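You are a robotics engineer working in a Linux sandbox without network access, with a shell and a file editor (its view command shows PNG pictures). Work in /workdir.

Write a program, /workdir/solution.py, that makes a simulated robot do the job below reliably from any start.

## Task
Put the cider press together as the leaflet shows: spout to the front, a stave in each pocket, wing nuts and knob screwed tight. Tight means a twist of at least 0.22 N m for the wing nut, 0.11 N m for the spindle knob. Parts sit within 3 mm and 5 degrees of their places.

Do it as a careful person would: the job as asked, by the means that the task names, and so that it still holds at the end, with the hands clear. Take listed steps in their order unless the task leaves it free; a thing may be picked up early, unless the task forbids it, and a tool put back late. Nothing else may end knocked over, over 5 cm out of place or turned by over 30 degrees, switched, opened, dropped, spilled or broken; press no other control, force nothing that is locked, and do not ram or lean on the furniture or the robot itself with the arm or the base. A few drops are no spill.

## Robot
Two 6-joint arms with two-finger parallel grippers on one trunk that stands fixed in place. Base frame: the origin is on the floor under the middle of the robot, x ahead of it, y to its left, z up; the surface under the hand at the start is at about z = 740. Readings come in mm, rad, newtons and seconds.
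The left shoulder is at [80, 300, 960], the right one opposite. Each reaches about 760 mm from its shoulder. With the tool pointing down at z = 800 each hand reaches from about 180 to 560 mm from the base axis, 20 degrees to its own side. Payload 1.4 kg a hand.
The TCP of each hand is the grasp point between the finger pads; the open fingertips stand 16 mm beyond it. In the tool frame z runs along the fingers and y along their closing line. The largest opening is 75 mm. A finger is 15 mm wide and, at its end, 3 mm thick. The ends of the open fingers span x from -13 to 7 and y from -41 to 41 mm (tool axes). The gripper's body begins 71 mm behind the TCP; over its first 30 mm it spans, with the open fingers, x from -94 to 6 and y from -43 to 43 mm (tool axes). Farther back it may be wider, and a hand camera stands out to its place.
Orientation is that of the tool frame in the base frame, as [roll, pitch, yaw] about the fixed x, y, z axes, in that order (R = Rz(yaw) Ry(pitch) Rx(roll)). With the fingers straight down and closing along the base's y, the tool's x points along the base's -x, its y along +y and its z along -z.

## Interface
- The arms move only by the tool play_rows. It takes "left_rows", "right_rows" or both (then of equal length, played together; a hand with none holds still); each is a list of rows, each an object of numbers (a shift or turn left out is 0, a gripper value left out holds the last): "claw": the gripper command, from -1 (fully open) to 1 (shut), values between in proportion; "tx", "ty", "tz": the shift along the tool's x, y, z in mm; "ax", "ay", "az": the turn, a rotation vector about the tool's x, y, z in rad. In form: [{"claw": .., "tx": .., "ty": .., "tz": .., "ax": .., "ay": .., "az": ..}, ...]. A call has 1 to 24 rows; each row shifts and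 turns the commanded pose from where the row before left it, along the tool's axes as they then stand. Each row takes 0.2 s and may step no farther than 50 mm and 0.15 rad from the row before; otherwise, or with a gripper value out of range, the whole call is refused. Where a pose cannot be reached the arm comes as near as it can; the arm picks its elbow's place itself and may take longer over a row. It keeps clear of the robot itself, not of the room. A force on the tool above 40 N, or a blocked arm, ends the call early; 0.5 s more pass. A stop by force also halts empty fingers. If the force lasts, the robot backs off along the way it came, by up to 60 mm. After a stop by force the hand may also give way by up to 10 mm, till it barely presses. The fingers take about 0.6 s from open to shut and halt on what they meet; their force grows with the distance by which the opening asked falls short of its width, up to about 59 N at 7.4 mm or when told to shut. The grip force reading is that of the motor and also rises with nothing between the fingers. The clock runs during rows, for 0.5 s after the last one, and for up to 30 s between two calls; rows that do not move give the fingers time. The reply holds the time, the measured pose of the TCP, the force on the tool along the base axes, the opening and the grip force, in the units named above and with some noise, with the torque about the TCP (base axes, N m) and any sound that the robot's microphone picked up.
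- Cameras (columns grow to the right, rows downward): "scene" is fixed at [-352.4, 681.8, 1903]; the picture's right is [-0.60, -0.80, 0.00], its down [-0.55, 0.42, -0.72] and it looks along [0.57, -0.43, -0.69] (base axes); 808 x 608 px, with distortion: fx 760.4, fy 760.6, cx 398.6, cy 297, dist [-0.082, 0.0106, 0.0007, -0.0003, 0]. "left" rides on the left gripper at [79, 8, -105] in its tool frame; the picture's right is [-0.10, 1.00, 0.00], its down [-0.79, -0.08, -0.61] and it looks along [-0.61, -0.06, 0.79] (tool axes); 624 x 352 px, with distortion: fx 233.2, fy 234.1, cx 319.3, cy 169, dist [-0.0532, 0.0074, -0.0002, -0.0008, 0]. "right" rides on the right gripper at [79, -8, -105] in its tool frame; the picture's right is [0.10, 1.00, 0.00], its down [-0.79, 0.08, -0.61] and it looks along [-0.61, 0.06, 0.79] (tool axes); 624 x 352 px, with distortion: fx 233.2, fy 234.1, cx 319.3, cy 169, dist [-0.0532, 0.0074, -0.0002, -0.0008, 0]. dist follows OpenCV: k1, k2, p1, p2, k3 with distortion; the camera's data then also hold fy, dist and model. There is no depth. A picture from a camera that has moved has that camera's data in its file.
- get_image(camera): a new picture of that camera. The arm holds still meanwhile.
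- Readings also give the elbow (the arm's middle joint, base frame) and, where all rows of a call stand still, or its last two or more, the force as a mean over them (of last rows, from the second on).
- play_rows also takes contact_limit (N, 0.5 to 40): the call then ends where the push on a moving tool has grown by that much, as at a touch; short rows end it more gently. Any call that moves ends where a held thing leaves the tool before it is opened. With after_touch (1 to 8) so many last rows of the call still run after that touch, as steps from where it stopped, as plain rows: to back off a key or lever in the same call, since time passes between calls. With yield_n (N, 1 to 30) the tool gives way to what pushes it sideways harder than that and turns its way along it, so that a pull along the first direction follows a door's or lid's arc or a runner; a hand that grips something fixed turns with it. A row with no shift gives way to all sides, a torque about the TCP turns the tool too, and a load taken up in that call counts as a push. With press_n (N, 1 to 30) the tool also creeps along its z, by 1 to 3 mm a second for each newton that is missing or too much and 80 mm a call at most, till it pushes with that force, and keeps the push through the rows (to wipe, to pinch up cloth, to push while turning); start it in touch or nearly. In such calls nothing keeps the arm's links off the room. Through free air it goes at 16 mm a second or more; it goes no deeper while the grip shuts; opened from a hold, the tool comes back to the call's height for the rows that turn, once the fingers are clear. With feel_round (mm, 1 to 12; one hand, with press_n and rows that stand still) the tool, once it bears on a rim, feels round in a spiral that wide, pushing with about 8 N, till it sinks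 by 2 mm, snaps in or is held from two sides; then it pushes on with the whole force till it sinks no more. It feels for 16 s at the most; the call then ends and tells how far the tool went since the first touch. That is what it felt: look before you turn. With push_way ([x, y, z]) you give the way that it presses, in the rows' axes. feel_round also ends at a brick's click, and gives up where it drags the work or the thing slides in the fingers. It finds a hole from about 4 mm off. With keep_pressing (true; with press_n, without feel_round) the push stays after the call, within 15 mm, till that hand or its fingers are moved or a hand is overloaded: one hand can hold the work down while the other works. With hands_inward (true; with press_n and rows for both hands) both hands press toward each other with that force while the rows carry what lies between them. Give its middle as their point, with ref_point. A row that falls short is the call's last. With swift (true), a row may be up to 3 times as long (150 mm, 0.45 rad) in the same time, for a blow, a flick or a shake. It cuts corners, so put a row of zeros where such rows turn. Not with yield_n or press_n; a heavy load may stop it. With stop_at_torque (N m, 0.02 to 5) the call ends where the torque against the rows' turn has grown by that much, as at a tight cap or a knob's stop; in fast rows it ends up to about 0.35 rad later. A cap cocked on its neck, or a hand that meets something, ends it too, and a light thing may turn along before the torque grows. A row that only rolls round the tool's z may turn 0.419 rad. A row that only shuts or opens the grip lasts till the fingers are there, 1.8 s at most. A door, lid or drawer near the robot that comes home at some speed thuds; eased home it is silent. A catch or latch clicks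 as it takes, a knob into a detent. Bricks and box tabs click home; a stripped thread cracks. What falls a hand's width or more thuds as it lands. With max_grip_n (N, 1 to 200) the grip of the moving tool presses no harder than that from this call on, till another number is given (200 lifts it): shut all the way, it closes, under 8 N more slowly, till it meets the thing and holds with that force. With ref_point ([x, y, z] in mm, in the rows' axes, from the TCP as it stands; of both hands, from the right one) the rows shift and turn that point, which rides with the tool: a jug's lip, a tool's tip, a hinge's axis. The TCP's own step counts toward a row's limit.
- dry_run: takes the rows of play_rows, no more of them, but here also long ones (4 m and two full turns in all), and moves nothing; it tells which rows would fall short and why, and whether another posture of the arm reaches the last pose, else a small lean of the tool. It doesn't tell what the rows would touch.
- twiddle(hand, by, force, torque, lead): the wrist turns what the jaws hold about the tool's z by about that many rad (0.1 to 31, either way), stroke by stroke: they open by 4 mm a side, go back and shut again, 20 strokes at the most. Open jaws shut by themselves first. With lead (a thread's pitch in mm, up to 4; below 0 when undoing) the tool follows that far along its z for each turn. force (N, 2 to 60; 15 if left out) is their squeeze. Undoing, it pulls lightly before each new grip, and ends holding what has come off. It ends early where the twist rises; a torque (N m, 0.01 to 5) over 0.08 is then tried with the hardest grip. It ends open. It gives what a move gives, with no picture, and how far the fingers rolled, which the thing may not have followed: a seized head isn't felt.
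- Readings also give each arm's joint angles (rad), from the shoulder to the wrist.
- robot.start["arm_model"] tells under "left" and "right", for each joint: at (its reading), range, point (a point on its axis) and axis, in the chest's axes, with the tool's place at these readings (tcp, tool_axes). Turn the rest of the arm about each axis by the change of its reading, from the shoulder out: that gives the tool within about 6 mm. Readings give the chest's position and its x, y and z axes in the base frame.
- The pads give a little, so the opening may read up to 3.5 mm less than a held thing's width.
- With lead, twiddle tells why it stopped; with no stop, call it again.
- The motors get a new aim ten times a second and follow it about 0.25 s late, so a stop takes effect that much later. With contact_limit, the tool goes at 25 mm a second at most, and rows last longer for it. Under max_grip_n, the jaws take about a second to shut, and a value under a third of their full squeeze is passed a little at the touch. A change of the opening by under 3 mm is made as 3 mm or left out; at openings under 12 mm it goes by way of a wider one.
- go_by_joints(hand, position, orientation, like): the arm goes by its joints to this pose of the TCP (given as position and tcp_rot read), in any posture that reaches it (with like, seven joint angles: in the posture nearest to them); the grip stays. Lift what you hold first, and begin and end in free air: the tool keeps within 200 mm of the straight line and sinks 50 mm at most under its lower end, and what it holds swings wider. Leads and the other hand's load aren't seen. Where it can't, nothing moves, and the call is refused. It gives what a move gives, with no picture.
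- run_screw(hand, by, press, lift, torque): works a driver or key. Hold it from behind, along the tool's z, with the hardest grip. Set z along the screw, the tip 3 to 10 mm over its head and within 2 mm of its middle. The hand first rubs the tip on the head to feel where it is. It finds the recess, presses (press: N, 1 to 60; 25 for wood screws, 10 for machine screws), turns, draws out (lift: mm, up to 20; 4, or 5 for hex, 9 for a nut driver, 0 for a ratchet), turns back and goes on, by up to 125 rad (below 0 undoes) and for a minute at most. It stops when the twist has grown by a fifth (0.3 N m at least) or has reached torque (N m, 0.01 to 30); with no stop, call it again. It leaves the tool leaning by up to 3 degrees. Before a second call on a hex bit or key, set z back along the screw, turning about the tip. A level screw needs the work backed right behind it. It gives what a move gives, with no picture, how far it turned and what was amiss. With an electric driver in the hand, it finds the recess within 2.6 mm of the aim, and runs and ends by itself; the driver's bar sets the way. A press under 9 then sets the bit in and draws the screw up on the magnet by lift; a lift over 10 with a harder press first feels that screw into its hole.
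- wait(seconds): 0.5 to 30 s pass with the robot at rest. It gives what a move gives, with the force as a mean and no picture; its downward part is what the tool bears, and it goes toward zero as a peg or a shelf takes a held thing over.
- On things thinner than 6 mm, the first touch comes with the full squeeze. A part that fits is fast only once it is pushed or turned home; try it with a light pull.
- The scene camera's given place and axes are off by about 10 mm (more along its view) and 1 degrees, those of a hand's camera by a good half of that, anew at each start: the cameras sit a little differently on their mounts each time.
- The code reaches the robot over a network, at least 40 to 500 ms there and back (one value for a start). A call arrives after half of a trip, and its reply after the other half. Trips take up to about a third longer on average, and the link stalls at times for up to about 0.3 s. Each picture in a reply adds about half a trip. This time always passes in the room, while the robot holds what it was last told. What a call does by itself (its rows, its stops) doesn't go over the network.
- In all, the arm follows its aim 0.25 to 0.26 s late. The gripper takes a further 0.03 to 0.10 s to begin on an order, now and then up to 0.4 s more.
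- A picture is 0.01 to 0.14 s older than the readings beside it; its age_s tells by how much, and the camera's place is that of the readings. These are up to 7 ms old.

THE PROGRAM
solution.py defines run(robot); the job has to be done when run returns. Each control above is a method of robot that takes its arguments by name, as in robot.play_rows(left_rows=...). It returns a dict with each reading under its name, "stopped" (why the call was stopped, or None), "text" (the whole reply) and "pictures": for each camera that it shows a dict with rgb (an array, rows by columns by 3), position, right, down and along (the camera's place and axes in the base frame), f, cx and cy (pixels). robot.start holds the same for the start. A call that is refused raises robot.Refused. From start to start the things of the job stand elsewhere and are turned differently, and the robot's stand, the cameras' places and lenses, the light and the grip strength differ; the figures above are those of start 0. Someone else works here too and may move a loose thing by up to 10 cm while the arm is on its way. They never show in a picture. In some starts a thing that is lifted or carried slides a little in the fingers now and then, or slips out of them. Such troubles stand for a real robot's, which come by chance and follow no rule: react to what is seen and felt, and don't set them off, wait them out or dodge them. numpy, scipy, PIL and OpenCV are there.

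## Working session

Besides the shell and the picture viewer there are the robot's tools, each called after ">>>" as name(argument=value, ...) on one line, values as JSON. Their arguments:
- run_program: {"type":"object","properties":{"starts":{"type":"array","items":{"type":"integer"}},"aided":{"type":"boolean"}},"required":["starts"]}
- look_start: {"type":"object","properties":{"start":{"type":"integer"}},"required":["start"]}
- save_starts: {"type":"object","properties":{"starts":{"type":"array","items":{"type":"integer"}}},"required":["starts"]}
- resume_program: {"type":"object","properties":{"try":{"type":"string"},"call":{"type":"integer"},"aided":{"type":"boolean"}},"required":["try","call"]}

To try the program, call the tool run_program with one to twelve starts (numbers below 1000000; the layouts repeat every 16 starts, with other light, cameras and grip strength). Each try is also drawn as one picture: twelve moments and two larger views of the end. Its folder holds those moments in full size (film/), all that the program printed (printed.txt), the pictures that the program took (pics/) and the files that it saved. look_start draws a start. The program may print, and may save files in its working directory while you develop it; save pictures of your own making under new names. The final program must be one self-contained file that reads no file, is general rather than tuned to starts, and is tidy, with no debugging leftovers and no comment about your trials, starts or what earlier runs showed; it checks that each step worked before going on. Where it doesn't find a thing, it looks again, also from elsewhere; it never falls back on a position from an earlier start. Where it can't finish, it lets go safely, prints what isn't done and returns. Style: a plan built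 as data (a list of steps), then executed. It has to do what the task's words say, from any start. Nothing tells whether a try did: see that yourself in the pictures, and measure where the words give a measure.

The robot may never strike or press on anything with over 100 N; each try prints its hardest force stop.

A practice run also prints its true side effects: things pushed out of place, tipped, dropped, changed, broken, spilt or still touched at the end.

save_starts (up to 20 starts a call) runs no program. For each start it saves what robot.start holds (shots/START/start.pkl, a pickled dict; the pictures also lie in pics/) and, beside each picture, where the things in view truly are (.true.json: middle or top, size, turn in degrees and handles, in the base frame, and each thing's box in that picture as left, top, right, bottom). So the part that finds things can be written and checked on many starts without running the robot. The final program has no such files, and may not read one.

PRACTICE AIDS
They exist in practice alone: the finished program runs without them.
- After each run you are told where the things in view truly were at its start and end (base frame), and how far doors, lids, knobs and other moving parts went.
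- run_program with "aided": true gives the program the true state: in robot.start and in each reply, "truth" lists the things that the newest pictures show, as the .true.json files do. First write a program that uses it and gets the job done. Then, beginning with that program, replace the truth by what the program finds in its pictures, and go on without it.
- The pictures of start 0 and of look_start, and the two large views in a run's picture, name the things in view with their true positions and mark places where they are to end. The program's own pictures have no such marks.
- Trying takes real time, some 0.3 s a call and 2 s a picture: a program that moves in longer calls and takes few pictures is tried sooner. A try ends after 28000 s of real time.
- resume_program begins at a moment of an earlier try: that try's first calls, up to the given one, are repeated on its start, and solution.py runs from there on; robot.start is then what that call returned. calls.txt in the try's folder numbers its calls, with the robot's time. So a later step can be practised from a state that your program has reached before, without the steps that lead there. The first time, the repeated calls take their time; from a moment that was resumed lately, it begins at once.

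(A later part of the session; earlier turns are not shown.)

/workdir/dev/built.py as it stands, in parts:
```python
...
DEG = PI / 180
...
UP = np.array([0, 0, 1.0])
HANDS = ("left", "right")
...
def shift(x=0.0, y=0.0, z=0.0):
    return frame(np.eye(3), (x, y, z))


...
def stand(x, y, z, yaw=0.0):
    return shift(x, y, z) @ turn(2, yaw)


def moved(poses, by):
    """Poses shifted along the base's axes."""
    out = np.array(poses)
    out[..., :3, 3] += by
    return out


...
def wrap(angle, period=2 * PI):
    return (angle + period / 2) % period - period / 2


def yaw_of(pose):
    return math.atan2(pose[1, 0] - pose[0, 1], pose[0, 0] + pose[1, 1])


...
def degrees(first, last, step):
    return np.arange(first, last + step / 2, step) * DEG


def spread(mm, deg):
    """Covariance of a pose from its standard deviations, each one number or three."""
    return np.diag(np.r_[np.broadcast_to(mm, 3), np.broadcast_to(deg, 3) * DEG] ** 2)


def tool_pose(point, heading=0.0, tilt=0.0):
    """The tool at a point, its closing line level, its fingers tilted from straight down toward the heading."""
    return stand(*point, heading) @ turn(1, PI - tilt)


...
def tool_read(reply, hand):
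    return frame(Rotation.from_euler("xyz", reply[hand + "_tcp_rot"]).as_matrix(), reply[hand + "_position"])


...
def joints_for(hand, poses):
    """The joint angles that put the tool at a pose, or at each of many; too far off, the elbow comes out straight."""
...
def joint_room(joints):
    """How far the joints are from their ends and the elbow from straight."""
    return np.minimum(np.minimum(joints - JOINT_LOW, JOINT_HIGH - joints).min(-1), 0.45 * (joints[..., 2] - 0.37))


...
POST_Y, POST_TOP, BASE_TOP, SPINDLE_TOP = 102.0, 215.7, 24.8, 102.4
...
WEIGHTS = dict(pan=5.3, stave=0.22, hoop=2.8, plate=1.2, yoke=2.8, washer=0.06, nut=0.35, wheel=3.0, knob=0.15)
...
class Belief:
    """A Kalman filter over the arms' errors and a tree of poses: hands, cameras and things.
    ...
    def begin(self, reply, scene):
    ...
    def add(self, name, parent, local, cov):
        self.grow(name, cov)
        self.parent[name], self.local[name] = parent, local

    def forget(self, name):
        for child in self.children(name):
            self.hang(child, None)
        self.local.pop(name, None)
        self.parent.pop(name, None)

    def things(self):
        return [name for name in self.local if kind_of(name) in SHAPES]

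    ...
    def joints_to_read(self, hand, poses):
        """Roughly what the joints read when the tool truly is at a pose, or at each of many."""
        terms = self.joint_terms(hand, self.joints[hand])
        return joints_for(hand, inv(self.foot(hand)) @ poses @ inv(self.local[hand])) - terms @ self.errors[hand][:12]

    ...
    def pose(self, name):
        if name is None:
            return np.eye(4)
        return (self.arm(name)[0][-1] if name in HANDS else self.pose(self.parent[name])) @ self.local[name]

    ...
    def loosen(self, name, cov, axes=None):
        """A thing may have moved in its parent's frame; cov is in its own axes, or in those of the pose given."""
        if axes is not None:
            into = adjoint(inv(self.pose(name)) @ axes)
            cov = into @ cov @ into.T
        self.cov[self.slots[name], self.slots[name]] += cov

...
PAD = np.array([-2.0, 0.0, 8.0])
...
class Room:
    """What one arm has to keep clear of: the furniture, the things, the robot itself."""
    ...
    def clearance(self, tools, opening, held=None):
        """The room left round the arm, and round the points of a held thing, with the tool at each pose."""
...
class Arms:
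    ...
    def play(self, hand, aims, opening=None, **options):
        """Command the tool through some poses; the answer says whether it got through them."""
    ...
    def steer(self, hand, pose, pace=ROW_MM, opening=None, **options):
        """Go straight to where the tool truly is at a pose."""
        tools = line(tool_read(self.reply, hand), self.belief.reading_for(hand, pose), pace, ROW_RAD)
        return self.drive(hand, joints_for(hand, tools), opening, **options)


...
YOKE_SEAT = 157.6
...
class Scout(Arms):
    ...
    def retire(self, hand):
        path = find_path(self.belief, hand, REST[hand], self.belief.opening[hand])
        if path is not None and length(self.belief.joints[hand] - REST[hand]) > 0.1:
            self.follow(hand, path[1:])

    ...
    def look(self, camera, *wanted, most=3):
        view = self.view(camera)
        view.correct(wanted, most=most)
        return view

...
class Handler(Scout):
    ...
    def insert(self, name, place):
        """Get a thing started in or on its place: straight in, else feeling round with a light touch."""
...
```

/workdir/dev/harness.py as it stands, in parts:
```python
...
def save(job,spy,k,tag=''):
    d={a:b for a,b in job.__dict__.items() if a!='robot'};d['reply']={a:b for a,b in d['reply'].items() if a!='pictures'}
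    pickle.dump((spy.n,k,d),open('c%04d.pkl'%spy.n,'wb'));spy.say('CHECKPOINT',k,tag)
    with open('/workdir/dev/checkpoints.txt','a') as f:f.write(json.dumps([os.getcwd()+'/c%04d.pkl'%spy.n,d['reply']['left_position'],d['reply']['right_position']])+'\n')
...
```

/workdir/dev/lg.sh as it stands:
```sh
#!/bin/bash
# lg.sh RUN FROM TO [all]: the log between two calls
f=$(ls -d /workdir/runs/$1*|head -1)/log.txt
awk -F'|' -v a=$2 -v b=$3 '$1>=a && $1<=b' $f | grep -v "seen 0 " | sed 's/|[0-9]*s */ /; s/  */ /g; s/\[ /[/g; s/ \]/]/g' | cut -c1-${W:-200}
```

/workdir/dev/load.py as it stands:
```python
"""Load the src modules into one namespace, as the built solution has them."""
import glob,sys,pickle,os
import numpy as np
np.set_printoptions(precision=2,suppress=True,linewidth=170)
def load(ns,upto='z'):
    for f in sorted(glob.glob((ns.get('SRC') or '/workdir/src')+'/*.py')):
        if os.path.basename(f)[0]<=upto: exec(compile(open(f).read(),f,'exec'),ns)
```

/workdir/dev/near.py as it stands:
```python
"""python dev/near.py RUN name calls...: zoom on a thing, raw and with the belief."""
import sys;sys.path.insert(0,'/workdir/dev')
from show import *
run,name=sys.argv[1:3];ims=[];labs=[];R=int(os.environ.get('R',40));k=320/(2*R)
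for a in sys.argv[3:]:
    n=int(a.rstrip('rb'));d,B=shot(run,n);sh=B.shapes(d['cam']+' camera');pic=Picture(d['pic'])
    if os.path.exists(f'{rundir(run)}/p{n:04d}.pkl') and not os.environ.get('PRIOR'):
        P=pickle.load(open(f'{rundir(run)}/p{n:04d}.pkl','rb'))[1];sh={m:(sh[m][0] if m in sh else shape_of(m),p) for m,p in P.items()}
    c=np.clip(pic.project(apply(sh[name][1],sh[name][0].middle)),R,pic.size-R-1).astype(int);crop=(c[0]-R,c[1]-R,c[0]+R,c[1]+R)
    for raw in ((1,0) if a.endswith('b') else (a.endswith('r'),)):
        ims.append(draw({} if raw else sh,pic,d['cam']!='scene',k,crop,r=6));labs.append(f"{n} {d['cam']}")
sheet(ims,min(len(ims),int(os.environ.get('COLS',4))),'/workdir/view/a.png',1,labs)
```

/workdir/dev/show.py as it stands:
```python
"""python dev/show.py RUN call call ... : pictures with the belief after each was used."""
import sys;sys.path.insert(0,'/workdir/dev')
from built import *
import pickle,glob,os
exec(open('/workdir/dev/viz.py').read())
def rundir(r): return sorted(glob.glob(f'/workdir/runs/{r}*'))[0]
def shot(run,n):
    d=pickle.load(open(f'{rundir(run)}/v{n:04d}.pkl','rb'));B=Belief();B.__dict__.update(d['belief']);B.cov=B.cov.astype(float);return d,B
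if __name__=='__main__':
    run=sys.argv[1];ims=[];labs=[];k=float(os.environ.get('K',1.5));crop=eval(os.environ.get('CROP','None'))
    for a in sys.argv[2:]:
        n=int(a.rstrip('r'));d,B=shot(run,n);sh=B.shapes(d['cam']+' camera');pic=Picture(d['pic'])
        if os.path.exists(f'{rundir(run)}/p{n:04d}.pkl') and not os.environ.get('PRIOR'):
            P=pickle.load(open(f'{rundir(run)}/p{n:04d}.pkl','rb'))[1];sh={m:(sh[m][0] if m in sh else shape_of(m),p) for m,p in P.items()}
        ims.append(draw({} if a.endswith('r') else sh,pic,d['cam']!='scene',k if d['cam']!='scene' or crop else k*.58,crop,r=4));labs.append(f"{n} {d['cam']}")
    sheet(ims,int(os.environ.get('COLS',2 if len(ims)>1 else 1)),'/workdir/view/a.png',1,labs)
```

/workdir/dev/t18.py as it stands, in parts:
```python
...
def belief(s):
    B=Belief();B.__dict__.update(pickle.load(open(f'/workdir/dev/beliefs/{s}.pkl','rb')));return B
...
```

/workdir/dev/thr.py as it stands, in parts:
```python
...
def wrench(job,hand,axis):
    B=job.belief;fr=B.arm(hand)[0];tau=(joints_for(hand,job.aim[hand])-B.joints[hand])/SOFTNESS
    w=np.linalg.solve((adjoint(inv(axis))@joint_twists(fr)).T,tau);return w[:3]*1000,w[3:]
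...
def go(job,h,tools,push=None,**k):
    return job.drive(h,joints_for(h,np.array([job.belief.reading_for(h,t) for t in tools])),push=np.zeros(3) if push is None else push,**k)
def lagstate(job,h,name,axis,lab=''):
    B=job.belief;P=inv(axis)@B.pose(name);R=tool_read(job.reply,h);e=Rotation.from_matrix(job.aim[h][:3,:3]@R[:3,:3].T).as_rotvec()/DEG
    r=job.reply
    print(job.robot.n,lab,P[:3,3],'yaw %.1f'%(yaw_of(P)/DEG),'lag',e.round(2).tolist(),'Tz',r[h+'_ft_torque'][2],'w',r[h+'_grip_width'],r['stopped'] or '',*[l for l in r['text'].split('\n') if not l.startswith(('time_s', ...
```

```bash
cd /workdir; cat dev/t18.py; ls dev/beliefs; cat > dev/t26.py <<'E'
import sys;sys.path.insert(0,'dev')
from built import *
import pickle
np.set_printoptions(precision=0,suppress=True,linewidth=190)
def load(s):
    B=pickle.load(open(f'dev/beliefs/{s}.pkl','rb'))
    if isinstance(B,dict): d=B;B=Belief();B.__dict__.update(d)
    B.__dict__.pop('load',None);B.__dict__.setdefault('weights',dict(WEIGHTS));B.tools={};return B
def built(B,upto):
    for n in B.things():
        if n not in('base','leaflet','rack','cradle','rest','pan','yoke','hoop','plate','wheel'):B.forget(n)
    for n,z in (('pan',BASE_TOP),('hoop',BASE_TOP+85.8),('plate',BASE_TOP+21),('yoke',YOKE_SEAT)):B.add(n,'base',shift(z=z),spread(1,1))
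    if upto:B.add('wheel','yoke',shift(z=78.5),spread(1,1))
if __name__=='__main__':
  for s in range(16):
    B=load(s);out=[]
    for lab,loc,w in (('L',shift(0,102,203+12),56),('R',shift(0,-102,203+12),56),('K',shift(0,0,YOKE_SEAT+91.5+12),36)):
        built(B,lab=='K');best=[]
        for h in HANDS:
            room=Room(B,h,(),False);a=degrees(-180,175,5);res=[]
            for tilt in range(0,75,10):
                T=np.array([B.pose('base')@loc@tool_pose((0,0,0),x,tilt*DEG)@shift(*-PAD) for x in a])
                ok=(joint_room(B.joints_to_read(h,T))>.05)&(joint_room(B.joints_to_read(h,moved(T,10*UP)))>.05)
                if ok.any():ok[ok]=room.clearance(T[ok],w)>1
                r=max(len(x) for x in ''.join('x' if o else ' ' for o in np.r_[ok,ok]).split(' '));res.append(max(r-1,0)*5)
            best.append(f'{h[0]} '+' '.join('%3d'%r for r in res))
        out.append(lab+': '+max(best,key=lambda t:max(map(int,t.split()[1:]))))
    print('%2d'%s,B.pose('base')[:2,3],' | '.join(out))
E
python dev/t26.py
```

```text
import sys,time;sys.path.insert(0,'/workdir/dev')
from load import *;load(globals(),'m')
cv2.setNumThreads(1)
def belief(s):
    B=Belief();B.__dict__.update(pickle.load(open(f'/workdir/dev/beliefs/{s}.pkl','rb')));return B
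def desc(B,n,t):
    T=B.pose(n)@t.grip.pose;P=B.pose(t.place.parent)@t.place.pose@t.grip.pose
    ti=lambda T:round(math.degrees(math.acos(min(1,-T[2,2]))))
    return f"{t.hand[0]}w{t.grip.width:.0f}t{ti(T)}/{ti(P)}c{t.cost:.0f}"+(f"d{t.place.drop}" if t.place.drop and 'stave' in n else '')+('' if t.place.final else '>')
def do(B,n,goals,direct=True):
    out=''
    for leg in range(5):
        rise=28 if 'stave' in n else 20
        t=Transfers(B,n,goals,rise).search()
        if t is None or t.cost>14: t=Transfers(B,n,goals,rise).search(table_places(B,n)) or t
        if t is None: return out+'FAIL',None
        out+=desc(B,n,t);B.parent[n]=t.place.parent;B.local[n]=t.place.pose@shift(z=-t.place.drop)
        if any(t.place is g for g in goals):return out,t
    return out+'LOOP',None
if __name__=='__main__':
  for s in map(int,sys.argv[1:]):
    B=belief(s);t0=time.time();out=f'{s}:';free={};done=[]
    pan=apply(B.pose('base')@shift(z=30),SHAPES['pan'].cloud())
    if SHAPES['yoke'].distances(apply(inv(B.pose('yoke')),pan)).min()<15:
        out+=' aside '+do(B,'yoke',[p._replace(cost=p.cost+3*abs(p.pose[0,1])+5*lean_of(p.pose)) for p in table_places(B,'yoke')])[0]
    for st in PLAN:
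        seats=free.setdefault(st.name,list(st.seats))
        n=sorted([n for n in B.things() if kind_of(n)==st.name and n not in done],key=lambda n:B.pose(n)[0,3])[0]
        use=seats
        if st.name=='stave':
            if len(seats)==9:
                seats[:]=pocket_order(B,n,st)
            use=seats[:1]
        o,t=do(B,n,seat_places(st,use));out+=f' {n[:2] if st.name!="stave" else ""} '+o;done.append(n)
        if t is None:B.parent[n]=st.on;B.local[n]=use[0]
        seats.pop(int(np.argmin([length(p[:3,3]-B.local[n][:3,3]) for p in seats])))
    print(out,'%.0fs'%(time.time()-t0),flush=True)
0.pkl
1.pkl
10.pkl
11.pkl
12.pkl
13.pkl
14.pkl
15.pkl
2.pkl
3.pkl
4.pkl
5.pkl
6.pkl
7.pkl
8.pkl
9.pkl
 0 [445.  -1.] L: l  30 175 170 165 165 155 155 145 | R: r   0  85 145 150 155 150 150 145 | K: l   0   0   0 105 125 135 135 105
 1 [443.  -0.] L: l   0  80 140 150 150 150 150 145 | R: r  20 165 165 165 165 155 155 145 | K: l   0   0   0  85 115 125 135 105
 2 [494.  51.] L: l   0   0 105 135 140 145 145 135 | R: r   0   0 100 130 140 150 150 140 | K: l   0   0   0  60 105 120 130 115
 3 [446.  -1.] L: l  10 135 155 155 155 155 155 145 | R: r   0  30 135 145 150 150 145 145 | K: l   0   0   0  95 125 135 135 105
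 4 [545. -51.] L: l   0   0   0  55 105 120 130 135 | R: r   0   0  95 135 145 145 145 135 | K: r   0   0   0   0  95 115 125 115
 5 [595.  97.] L: l   0   0   0  60 100 120 130 125 | R: r   0   0   0   0   0  65  90 110 | K: l   0   0   0   0  40  90 110 115
 6 [495. 103.] L: l  15 150 160 160 160 155 145 130 | R: r   0   0   0 100 125 135 140 140 | K: l   0   0  60 115 130 140 140 120
 7 [441. 155.] L: l 235 225 195 185 175 160 140 125 | R: l   0  70 145 150 155 115  95  85 | K: l   0  35 135 145 145 145 145 125
 8 [495.  98.] L: l  10 135 155 155 155 155 145 130 | R: r   0   0   0  90 120 130 140 140 | K: l   0   0  60 110 130 140 140 120
 9 [539.   1.] L: l   0   0   0 105 125 135 140 140 | R: r   0   0   0 105 125 135 145 140 | K: l   0   0   0   0  55  95 115 105
10 [444.  -2.] L: l  45 205 180 175 165 160 155 145 | R: r   5 135 155 155 155 155 155 145 | K: l   0   0  40 110 130 140 140 105
11 [443.  -0.] L: l   0  45 135 145 150 150 150 145 | R: r   0  60 140 150 150 150 150 145 | K: l   0   0   0  85 115 125 135 105
12 [494.  52.] L: l   0  40 140 150 150 150 150 135 | R: r   0   0  40 115 130 140 140 140 | K: l   0   0   0  90 120 130 140 115
13 [543.  57.] L: l   0   0 105 135 145 145 145 135 | R: r   0   0   0  50 100 120 125 135 | K: l   0   0   0  15  95 115 125 115
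14 [449. 146.] L: l  35 180 170 165 160 155 135 125 | R: l   0   0 120 135 145 110  95  85 | K: l   0   0 105 130 140 140 140 125
15 [494.   0.] L: l   0   0 130 150 150 150 150 145 | R: r   0   0 130 150 150 150 150 145 | K: l   0   0   0  50 100 120 130 110
```

```bash
cd /workdir; cat >> dev/thr.py <<'E'
def hold_pose(axis,heading,tilt,z): return axis@tool_pose((0,0,z),heading,tilt)@shift(*-PAD)
def swing(job,h,axis,tilt,z0,z1,a0,a1,step=.11,**k):
    n=max(math.ceil(abs(a1-a0)/step),1);p=np.arange(1,n+1)/n
    return go(job,h,[hold_pose(axis,a0+(a1-a0)*x,tilt,z0+(z1-z0)*x) for x in p],**k)
def heading(job,h,axis):
    y=(inv(axis)@job.belief.pose(h))[:3,1];return math.atan2(-y[0],y[1])
def limits(job,h,axis,tilt,z):
    a=degrees(-180,175,5);ok=joint_room(job.belief.joints_to_read(h,np.array([hold_pose(axis,x,tilt,z) for x in a])))>.06
    return a[ok].min(),a[ok].max()
E
cat > solution.py <<'E'
import sys;sys.path.insert(0,'/workdir/dev')
from thr import *
def run(robot):
    job,spy,k=begin(robot);B=job.belief;name='nut 1';h='left';tilt=30*DEG
    job.retire('right')
    loc=shift(0,POST_Y,POST_TOP);axis=B.pose('base')@loc
    P=inv(axis)@B.pose(name);z=P[2,3]+12;lo,hi=limits(job,h,axis,tilt,z);print(lo/DEG,hi/DEG)
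    a=heading(job,h,axis);job.steer(h,hold_pose(axis,a,tilt,z+25),opening=58);job.steer(h,hold_pose(axis,a,tilt,z),10)
    for k in range(16):
        axis=B.pose('base')@loc;P=inv(axis)@B.pose(name);z=P[2,3]+12;psi=yaw_of(P)
        hs=degrees(0,120,5);hs=hi-hs;phi=wrap(hs-psi,PI);i=np.flatnonzero((phi>-62*DEG)&(phi<15*DEG))[0];a0=hs[i]
        swing(job,h,axis,tilt,z,z,heading(job,h,axis),a0,.14);job.play(h,[job.aim[h]],0,max_grip_n=20);w=B.opening[h]
        psi=a0-max(phi[i],-25*DEG)
        ok=swing(job,h,axis,tilt,z,z-.5,a0,lo,stop_at_torque=.2);a1=heading(job,h,axis)
        lagstate(job,h,name,axis,'')
        job.play(h,[job.aim[h]],58)
        B.local[name]=loc@stand(0,0,P[2,3]-.8,psi+a1-a0);B.cov[B.slots[name]]=B.cov[:,B.slots[name]]=0;B.loosen(name,spread((.4,.4,1.),(1.5,1.5,15)));v=job.look(h,name)
        P=inv(axis)@B.pose(name);print('   from %.0f to %.0f phi %.0f w %.1f'%(a0/DEG,a1/DEG,phi[i]/DEG,w),'sup %.2f'%v.fits[name].support,'nut',P[:3,3],'phi now %.0f'%(wrap(a1-yaw_of(P),PI)/DEG))
        if not ok:break
    job.robot.wait(seconds=.5);save(job,spy,15)
E
```

```text
(no output)
```

>>> resume_program(try="024_start0", call=116)

```text
start 0: the program ran to its end; ended at 457 s after 80 calls; force stops 0; side effects: none; picture: runs/030_start0/film.png
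truly, at the start (base frame, mm): juice pan middle [364.0, -302.0, 752.0], turned 85.0 degrees; oak stave middle [307.0, 337.0, 796.0], turned -96.0 degrees; oak stave middle [303.0, 303.0, 796.0], turned -96.0 degrees; oak stave middle [300.0, 269.0, 796.0], turned -96.0 degrees; oak stave middle [296.0, 235.0, 796.0], turned -96.0 degrees; oak stave middle [293.0, 201.0, 796.0], turned -96.0 degrees; oak stave middle [371.0, 313.0, 796.0], turned -96.0 degrees; oak stave middle [367.0, 279.0, 796.0], turned -96.0 degrees; oak stave middle [364.0, 245.0, 796.0], turned -96.0 degrees; oak stave middle [360.0, 211.0, 796.0], turned -96.0 degrees; basket hoop middle [613.0, 237.0, 750.0], turned 102.0 degrees; pressing plate middle [519.0, 449.0, 790.0], turned 140.0 degrees; press yoke middle [679.0, 59.0, 792.0], turned -178.0 degrees; post washer middle [309.0, 16.0, 755.0], turned -79.0 degrees; post washer middle [319.0, -35.0, 755.0], turned -79.0 degrees; hand wheel middle [545.0, -217.0, 746.0], turned -88.0 degrees
truly, at the end (base frame, mm): juice pan middle [364.0, -302.0, 752.0], turned 85.0 degrees; oak stave middle [307.0, 337.0, 796.0], turned -96.0 degrees; oak stave middle [303.0, 303.0, 796.0], turned -96.0 degrees; oak stave middle [300.0, 269.0, 796.0], turned -96.0 degrees; oak stave middle [296.0, 235.0, 796.0], turned -96.0 degrees; oak stave middle [293.0, 201.0, 796.0], turned -96.0 degrees; oak stave middle [371.0, 313.0, 796.0], turned -96.0 degrees; oak stave middle [367.0, 279.0, 796.0], turned -96.0 degrees; oak stave middle [364.0, 245.0, 796.0], turned -96.0 degrees; oak stave middle [360.0, 211.0, 796.0], turned -96.0 degrees; basket hoop middle [613.0, 237.0, 750.0], turned 102.0 degrees; pressing plate middle [519.0, 449.0, 790.0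], turned 140.0 degrees; press yoke middle [445.0, 0.0, 949.0], turned 90.0 degrees; post washer middle [444.0, -102.0, 943.0], turned -98.0 degrees; post washer middle [445.0, 102.0, 943.0], turned -154.0 degrees; hand wheel middle [545.0, -217.0, 746.0], turned -88.0 degrees
resumed /workdir/runs/024_start0/c0116.pkl step 15 off 0.3
-110.0 55.0
122  [ 0.4 -0.2 -2.3] yaw 118.3 lag [-0.16, 0.3, -0.27] Tz 0.1 w 17.5 
   from -50 to -110 phi 12 w 17.7 sup 0.70 nut [ 0.1 -0.1 -2.7] phi now 14
128  [ 0.1 -0.1 -2.7] yaw -124.2 lag [-0.27, -0.04, 0.15] Tz 0.05 w 17.8 
   from 55 to -110 phi -1 w 18.1 sup 0.69 nut [-0.   0.  -3.2] phi now -10
134  [-0.1  0.  -3.2] yaw -100.1 lag [0.17, 0.2, -0.09] Tz 0.08 w 17.0 
   from 55 to -110 phi -25 w 17.0 sup 0.69 nut [ 0.1 -0.  -3.9] phi now -24
140  [ 0.  -0.  -3.9] yaw -86.3 lag [-0.04, -0.26, 0.09] Tz 0.06 w 17.0 
   from 55 to -110 phi -39 w 17.0 sup 0.69 nut [ 0.1 -0.  -4.5] phi now -24
146  [ 0.1 -0.  -4.5] yaw -86.5 lag [0.15, -0.08, -0.06] Tz 0.11 w 17.1 
   from 55 to -110 phi -38 w 17.2 sup 0.70 nut [-0.   0.  -5.2] phi now -24
152  [-0.   0.  -5.2] yaw -85.8 lag [-0.22, -0.43, -0.08] Tz 0.09 w 17.0 
   from 55 to -110 phi -39 w 17.1 sup 0.66 nut [ 0.   0.  -5.8] phi now -24
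158  [ 0.  -0.  -5.8] yaw -86.0 lag [0.28, -0.6, -0.01] Tz 0.05 w 17.0 
   from 55 to -110 phi -39 w 17.1 sup 0.67 nut [ 0.1  0.  -6.4] phi now -24
164  [ 0.1  0.  -6.4] yaw -86.1 lag [0.01, -0.86, -0.09] Tz 0.04 w 17.0 
   from 55 to -110 phi -39 w 17.0 sup 0.68 nut [ 0.1  0.  -7.3] phi now -24
170  [ 0.1  0.  -7.3] yaw -86.3 lag [0.08, -1.2, 0.2] Tz 0.1 w 17.0 
   from 55 to -110 phi -39 w 17.0 sup 0.73 nut [ 0.1 -0.  -8. ] phi now -24
176  [ 0.1 -0.  -8. ] yaw -86.6 lag [0.25, -1.21, 0.29] Tz 0.07 w 17.0 
   from 55 to -111 phi -38 w 17.0 sup 0.68 nut [ 0.1  0.  -8.8] phi now -23
182  [ 0.1 -0.  -8.8] yaw -87.2 lag [0.2, -1.15, 0.24] Tz 0.05 w 17.0 
   from 55 to -110 phi -38 w 17.1 sup 0.68 nut [ 0.1 -0.  -9.3] phi now -24
188  [ 0.1  0.  -9.3] yaw -86.3 lag [0.42, -1.42, 0.34] Tz 0.07 w 17.0 
   from 55 to -110 phi -39 w 17.0 sup 0.66 nut [ -0.    0.  -10.2] phi now -23
193  [ -0.    0.  -10.2] yaw -87.3 lag [0.0, 0.0, 0.0] Tz -0.04 w 16.9 stopped in row 15 (left hand): the torque grew by the amount asked; the commanded pose is now the measured one stopped in row 15 (left hand): the torque grew by the amount asked; the commanded pose is now the measured one
   from 55 to -31 phi -38 w 17.0 sup 0.65 nut [  0.   -0.1 -10.5] phi now -23
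```

```bash
cd /workdir; cat > solution.py <<'E'
import sys;sys.path.insert(0,'/workdir/dev')
from thr import *
def run(robot):
    job,spy,k=begin(robot);B=job.belief;name='nut 1';h='left';tilt=30*DEG
    loc=shift(0,POST_Y,POST_TOP);axis=B.pose('base')@loc
    P=inv(axis)@B.pose(name);z=P[2,3]+12;a=heading(job,h,axis);psi=a+wrap(yaw_of(P)-a,PI);print(psi/DEG)
    swing(job,h,axis,tilt,z,z,a,psi);job.look(h,name);job.play(h,[job.aim[h]],0,max_grip_n=200);job.sag[h][:]=0
    for d in (0,1,2,3,4,6,8,10,13,16,20,25,30,36,42):
        go(job,h,[hold_pose(axis,psi-d*DEG,tilt,z)]*2)
        r=job.reply;R=tool_read(r,h);e=Rotation.from_matrix(job.aim[h][:3,:3]@R[:3,:3].T).as_rotvec()/DEG;F,M=wrench(job,h,axis)
        tau=(joints_for(h,job.aim[h])-B.joints[h])/SOFTNESS
        print(spy.n,d,'went %.1f'%((psi-heading(job,h,axis))/DEG),'lag',e,'tau',tau.round(2).tolist(),'Mz %.2f'%M[2],'T',r[h+'_ft_torque'],'w',r[h+'_grip_width'],r[h+'_grasp_force'],*[l for l in r['text'].split('\n') if not l.startswith(('time_s','left','right','chest'))])
        if d in(10,25,42):job.look(h,name)
E
```

```text
(no output)
```

>>> resume_program(try="030_start0", call=196)

```text
start 0: the program ran to its end; ended at 482 s after 21 calls; force stops 0; side effects: press nut1 is still touched; picture: runs/031_start0/film.png
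truly, at the start (base frame, mm): juice pan middle [364.0, -302.0, 752.0], turned 85.0 degrees; oak stave middle [307.0, 337.0, 796.0], turned -96.0 degrees; oak stave middle [303.0, 303.0, 796.0], turned -96.0 degrees; oak stave middle [300.0, 269.0, 796.0], turned -96.0 degrees; oak stave middle [296.0, 235.0, 796.0], turned -96.0 degrees; oak stave middle [293.0, 201.0, 796.0], turned -96.0 degrees; oak stave middle [371.0, 313.0, 796.0], turned -96.0 degrees; oak stave middle [367.0, 279.0, 796.0], turned -96.0 degrees; oak stave middle [364.0, 245.0, 796.0], turned -96.0 degrees; oak stave middle [360.0, 211.0, 796.0], turned -96.0 degrees; basket hoop middle [613.0, 237.0, 750.0], turned 102.0 degrees; pressing plate middle [519.0, 449.0, 790.0], turned 140.0 degrees; press yoke middle [679.0, 59.0, 792.0], turned -178.0 degrees; post washer middle [309.0, 16.0, 755.0], turned -79.0 degrees; post washer middle [319.0, -35.0, 755.0], turned -79.0 degrees; hand wheel middle [545.0, -217.0, 746.0], turned -88.0 degrees
truly, at the end (base frame, mm): juice pan middle [364.0, -302.0, 752.0], turned 85.0 degrees; oak stave middle [307.0, 337.0, 796.0], turned -96.0 degrees; oak stave middle [303.0, 303.0, 796.0], turned -96.0 degrees; oak stave middle [300.0, 269.0, 796.0], turned -96.0 degrees; oak stave middle [296.0, 235.0, 796.0], turned -96.0 degrees; oak stave middle [293.0, 201.0, 796.0], turned -96.0 degrees; oak stave middle [371.0, 313.0, 796.0], turned -96.0 degrees; oak stave middle [367.0, 279.0, 796.0], turned -96.0 degrees; oak stave middle [364.0, 245.0, 796.0], turned -96.0 degrees; oak stave middle [360.0, 211.0, 796.0], turned -96.0 degrees; basket hoop middle [613.0, 237.0, 750.0], turned 102.0 degrees; pressing plate middle [519.0, 449.0, 790.0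], turned 140.0 degrees; press yoke middle [445.0, 0.0, 949.0], turned 90.0 degrees; post washer middle [444.0, -102.0, 943.0], turned -98.0 degrees; post washer middle [445.0, 102.0, 943.0], turned -154.0 degrees; hand wheel middle [545.0, -217.0, 746.0], turned -88.0 degrees
resumed /workdir/runs/030_start0/c0196.pkl step 15 off 0.1
-7.782049076633732
200 0 went 0.3 lag [0.4 0.1 0.3] tau [-0.38, -0.23, 0.44, 0.02, -0.09, -0.06] Mz 0.05 T [-0.15, 0.09, -0.05] w 17.7 59.2
201 1 went 0.4 lag [ 0.5 -0.  -0.6] tau [-0.26, -0.29, 0.58, -0.02, -0.03, 0.11] Mz -0.19 T [-0.12, 0.03, 0.09] w 17.7 59.1
202 2 went 0.7 lag [ 0.6  0.2 -1.2] tau [-0.02, -0.04, 0.19, 0.03, 0.05, 0.22] Mz -0.28 T [-0.07, 0.04, 0.24] w 17.7 59.2
203 3 went 1.8 lag [ 0.3  0.4 -1.4] tau [-0.09, -0.03, 0.14, 0.04, 0.1, 0.21] Mz -0.27 T [-0.03, 0.04, 0.16] w 17.7 59.2
204 4 went 2.6 lag [ 0.3  0.4 -1.4] tau [0.09, -0.08, 0.28, 0.03, 0.13, 0.22] Mz -0.35 T [0.04, 0.0, 0.22] w 17.7 59.6
205 6 went 5.0 lag [ 0.1  0.3 -1. ] tau [0.12, -0.22, 0.46, 0.01, 0.11, 0.16] Mz -0.32 T [-0.06, 0.03, 0.13] w 17.7 58.8
206 8 went 7.5 lag [ 0.4  0.5 -0.5] tau [-0.12, 0.1, -0.09, 0.1, 0.02, 0.08] Mz -0.04 T [0.03, 0.01, 0.11] w 17.6 58.8
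207 10 went 9.5 lag [ 0.2  0.3 -0.5] tau [-0.02, -0.13, 0.21, 0.06, 0.04, 0.08] Mz -0.12 T [-0.03, -0.05, 0.06] w 17.5 59.0
209 13 went 12.6 lag [-0.2  0.4 -0.4] tau [0.23, -0.23, 0.43, 0.03, 0.1, 0.05] Mz -0.18 T [-0.06, 0.0, 0.05] w 17.3 58.9
210 16 went 16.3 lag [-0.2  0.6  0.3] tau [0.22, 0.06, 0.0, 0.06, 0.06, -0.07] Mz 0.01 T [0.02, 0.01, 0.0] w 16.9 58.9
211 20 went 20.2 lag [-0.2  0.4  0.2] tau [0.22, -0.04, 0.2, 0.03, 0.05, -0.04] Mz -0.03 T [-0.08, -0.1, -0.02] w 16.6 58.9
212 25 went 23.7 lag [ 0.3  0.1 -1.3] tau [0.12, 0.08, 0.0, 0.06, 0.1, 0.23] Mz -0.30 T [-0.05, -0.04, 0.24] w 16.5 59.2
214 30 went 27.9 lag [ 0.5  0.1 -2.1] tau [0.24, 0.24, -0.17, 0.1, 0.16, 0.38] Mz -0.53 T [0.02, -0.12, 0.5] w 16.5 59.4
215 36 went 33.7 lag [ 0.6 -0.4 -2.3] tau [0.25, -0.03, 0.24, 0.04, 0.12, 0.44] Mz -0.51 T [-0.12, 0.07, 0.4] w 16.6 59.0
216 42 went 39.0 lag [ 1.  -0.4 -3. ] tau [-0.09, 0.38, -0.51, 0.17, 0.09, 0.55] Mz -0.80 T [0.01, 0.15, 0.49] w 16.8 59.2
```

```bash
cd /workdir; R=50 python dev/near.py 031 "nut 1" 198b 208r 213r 217r; dev/lg.sh 031 196 220 | grep nut; COLS=5 R=50 python dev/near.py 031 "nut 1" 198 208 213 217
```

```text
198 L nut 1 ok sup 0.65 seen 116 sur 2 [-0.1 -0.1 -0.1] [-0.2 -0. -0.5]
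208 L nut 1 ok sup 0.67 seen 98 sur 1 [0. -0. -0.1] [-0.5 -0. -0.1]
213 L nut 1 ok sup 0.60 seen 93 sur 2 [0.2 0. 0.1] [-0.1 0.2 -0.1]
217 L nut 1 NO sup 0.45 seen 78 sur 7 [0.6 0.2 -0.1] [0.1 0.4 0.]
```

View /workdir/view/a.png

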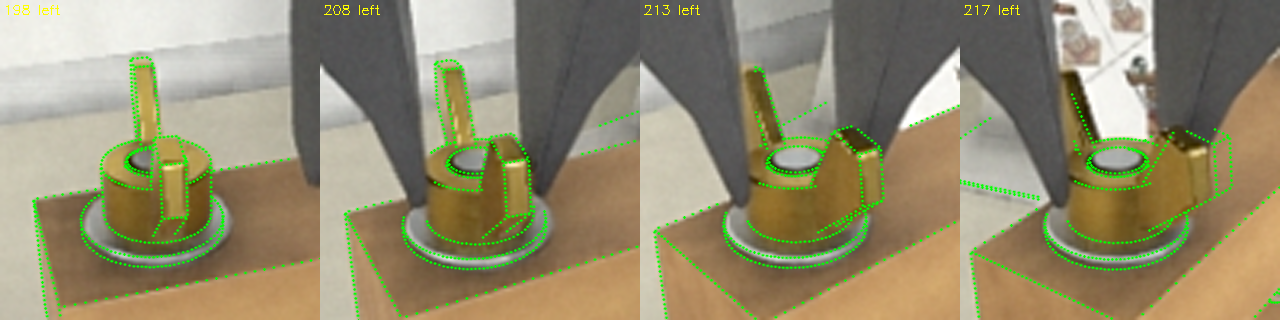

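```bash
cd /workdir; sed -i 's/for d in (0,1,2,3,4,6,8,10,13,16,20,25,30,36,42):/for d in (12,24,30,36,42,48,54,60,66,72,78,84,90,96):/; s/if d in(10,25,42)/if d in(60,96)/' solution.py
```

```text
(no output)
```

>>> resume_program(try="030_start0", call=196)

```text
start 0: the program ran to its end; ended at 480 s after 19 calls; force stops 0; side effects: press nut1 is still touched; picture: runs/032_start0/film.png
truly, at the start (base frame, mm): juice pan middle [364.0, -302.0, 752.0], turned 85.0 degrees; oak stave middle [307.0, 337.0, 796.0], turned -96.0 degrees; oak stave middle [303.0, 303.0, 796.0], turned -96.0 degrees; oak stave middle [300.0, 269.0, 796.0], turned -96.0 degrees; oak stave middle [296.0, 235.0, 796.0], turned -96.0 degrees; oak stave middle [293.0, 201.0, 796.0], turned -96.0 degrees; oak stave middle [371.0, 313.0, 796.0], turned -96.0 degrees; oak stave middle [367.0, 279.0, 796.0], turned -96.0 degrees; oak stave middle [364.0, 245.0, 796.0], turned -96.0 degrees; oak stave middle [360.0, 211.0, 796.0], turned -96.0 degrees; basket hoop middle [613.0, 237.0, 750.0], turned 102.0 degrees; pressing plate middle [519.0, 449.0, 790.0], turned 140.0 degrees; press yoke middle [679.0, 59.0, 792.0], turned -178.0 degrees; post washer middle [309.0, 16.0, 755.0], turned -79.0 degrees; post washer middle [319.0, -35.0, 755.0], turned -79.0 degrees; hand wheel middle [545.0, -217.0, 746.0], turned -88.0 degrees
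truly, at the end (base frame, mm): juice pan middle [364.0, -302.0, 752.0], turned 85.0 degrees; oak stave middle [307.0, 337.0, 796.0], turned -96.0 degrees; oak stave middle [303.0, 303.0, 796.0], turned -96.0 degrees; oak stave middle [300.0, 269.0, 796.0], turned -96.0 degrees; oak stave middle [296.0, 235.0, 796.0], turned -96.0 degrees; oak stave middle [293.0, 201.0, 796.0], turned -96.0 degrees; oak stave middle [371.0, 313.0, 796.0], turned -96.0 degrees; oak stave middle [367.0, 279.0, 796.0], turned -96.0 degrees; oak stave middle [364.0, 245.0, 796.0], turned -96.0 degrees; oak stave middle [360.0, 211.0, 796.0], turned -96.0 degrees; basket hoop middle [613.0, 237.0, 750.0], turned 102.0 degrees; pressing plate middle [519.0, 449.0, 790.0], turned 140.0 degrees; press yoke middle [445.0, 0.0, 949.0], turned 90.0 degrees; post washer middle [444.0, -102.0, 943.0], turned -98.0 degrees; post washer middle [445.0, 102.0, 943.0], turned -154.0 degrees; hand wheel middle [545.0, -217.0, 746.0], turned -88.0 degrees
resumed /workdir/runs/030_start0/c0196.pkl step 15 off 0.1
-7.782049076633732
200 12 went 11.9 lag [-0.1  0.3 -0.2] tau [0.02, -0.3, 0.66, -0.01, 0.06, 0.0] Mz -0.10 T [0.01, -0.06, 0.09] w 17.3 58.5
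201 24 went 23.0 lag [ 0.3  0.1 -0.9] tau [0.03, -0.09, 0.37, 0.02, 0.06, 0.16] Mz -0.18 T [0.03, -0.05, 0.19] w 16.5 59.2
202 30 went 28.2 lag [ 0.3 -0.2 -1.8] tau [0.14, -0.28, 0.72, -0.02, 0.12, 0.32] Mz -0.32 T [-0.01, 0.06, 0.33] w 16.5 58.4
203 36 went 33.2 lag [ 0.7 -0.2 -2.8] tau [0.13, 0.22, -0.09, 0.1, 0.15, 0.51] Mz -0.66 T [-0.12, 0.1, 0.39] w 16.6 59.4
204 42 went 38.9 lag [ 0.8 -0.6 -3. ] tau [0.01, -0.02, 0.35, 0.05, 0.12, 0.56] Mz -0.57 T [0.02, 0.06, 0.57] w 16.8 59.1
205 48 went 44.7 lag [ 0.5 -0.2 -3.3] tau [0.33, 0.36, -0.33, 0.17, 0.2, 0.61] Mz -0.96 T [0.17, 0.1, 0.63] w 17.1 59.0
206 54 went 50.5 lag [ 0.1 -0.3 -3.4] tau [0.61, 0.19, 0.03, 0.15, 0.27, 0.66] Mz -0.97 T [0.42, 0.0, 0.74] w 17.3 59.3
207 60 went 55.5 lag [ 0.4 -1.  -4.5] tau [0.43, -0.01, 0.4, 0.15, 0.24, 0.88] Mz -1.00 T [0.39, 0.29, 0.8] w 17.4 59.5
209 66 went 61.2 lag [ 0.5 -1.5 -4.7] tau [0.35, -0.2, 0.88, 0.11, 0.17, 0.96] Mz -0.78 T [0.36, 0.24, 0.92] w 17.5 59.6
210 72 went 66.1 lag [ 0.4 -1.8 -5.8] tau [0.3, 0.16, 0.26, 0.21, 0.18, 1.19] Mz -1.46 T [0.41, 0.38, 1.15] w 17.6 58.8
211 78 went 71.2 lag [ 0.4 -2.1 -6.6] tau [0.28, 0.45, -0.17, 0.29, 0.16, 1.37] Mz -2.05 T [0.53, 0.51, 1.31] w 17.7 58.8
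212 84 went 76.5 lag [ 0.1 -3.  -7.3] tau [0.22, -0.4, 1.16, 0.17, 0.12, 1.53] Mz -1.08 T [0.58, 0.69, 1.4] w 17.8 59.3
213 90 went 81.2 lag [ 0.1 -3.6 -8.6] tau [0.05, -0.15, 0.76, 0.27, 0.04, 1.79] Mz -1.73 T [0.81, 0.79, 1.57] w 17.9 58.6
214 96 went 86.3 lag [-0.  -3.8 -9.4] tau [0.11, 0.43, -0.11, 0.38, -0.01, 1.99] Mz -2.89 T [0.92, 0.83, 1.75] w 18.0 58.9
```

```bash
cd /workdir; python - <<'E'
import json,glob
seen={}
for f in glob.glob('shots/*/pics/*.true.json')+glob.glob('shots/*/*.true.json'):
    d=json.load(open(f))
    for t in (d if isinstance(d,list) else d.get('things',d)):
        seen.setdefault(t['name'],t)
for k,t in seen.items():print(t)
E
```

```text
{'name': 'juice pan', 'centre': [359.0, -318.0, 752.0], 'size': [236.0, 184.0, 24.0], 'yaw': -98.0, 'tilt': 0, 'foot_top_z': [740.0, 764.0], 'box': [508, 249, 592, 312]}
{'name': 'oak stave', 'centre': [363.0, 375.0, 796.0], 'size': [10.0, 32.0, 100.0], 'yaw': -98.0, 'tilt': 0, 'foot_top_z': [746.0, 846.0], 'box': [320, 466, 339, 505]}
{'name': 'basket hoop', 'centre': [566.0, 237.0, 750.0], 'size': [136.0, 134.0, 21.0], 'yaw': -2.0, 'tilt': 0, 'foot_top_z': [740.0, 761.0], 'box': [272, 368, 342, 424]}
{'name': 'pressing plate', 'centre': [625.0, 397.0, 790.0], 'size': [94.0, 94.0, 100.0], 'yaw': -100.0, 'tilt': 0, 'foot_top_z': [740.0, 840.0], 'box': [198, 393, 250, 451]}
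{'name': 'press yoke', 'centre': [692.0, 3.0, 791.0], 'size': [244.0, 34.0, 102.0], 'yaw': 117.0, 'tilt': 0, 'foot_top_z': [740.0, 842.0], 'box': [332, 245, 366, 294]}
{'name': 'post washer', 'centre': [324.0, 47.0, 755.0], 'size': [26.0, 26.0, 2.0], 'yaw': -100.0, 'tilt': 0, 'foot_top_z': [754.0, 756.0]}
{'name': 'hand wheel', 'centre': [613.0, -254.0, 746.0], 'size': [112.0, 112.0, 17.0], 'yaw': -73.0, 'tilt': 0, 'foot_top_z': [738.0, 755.0], 'box': [422, 233, 469, 267]}
```

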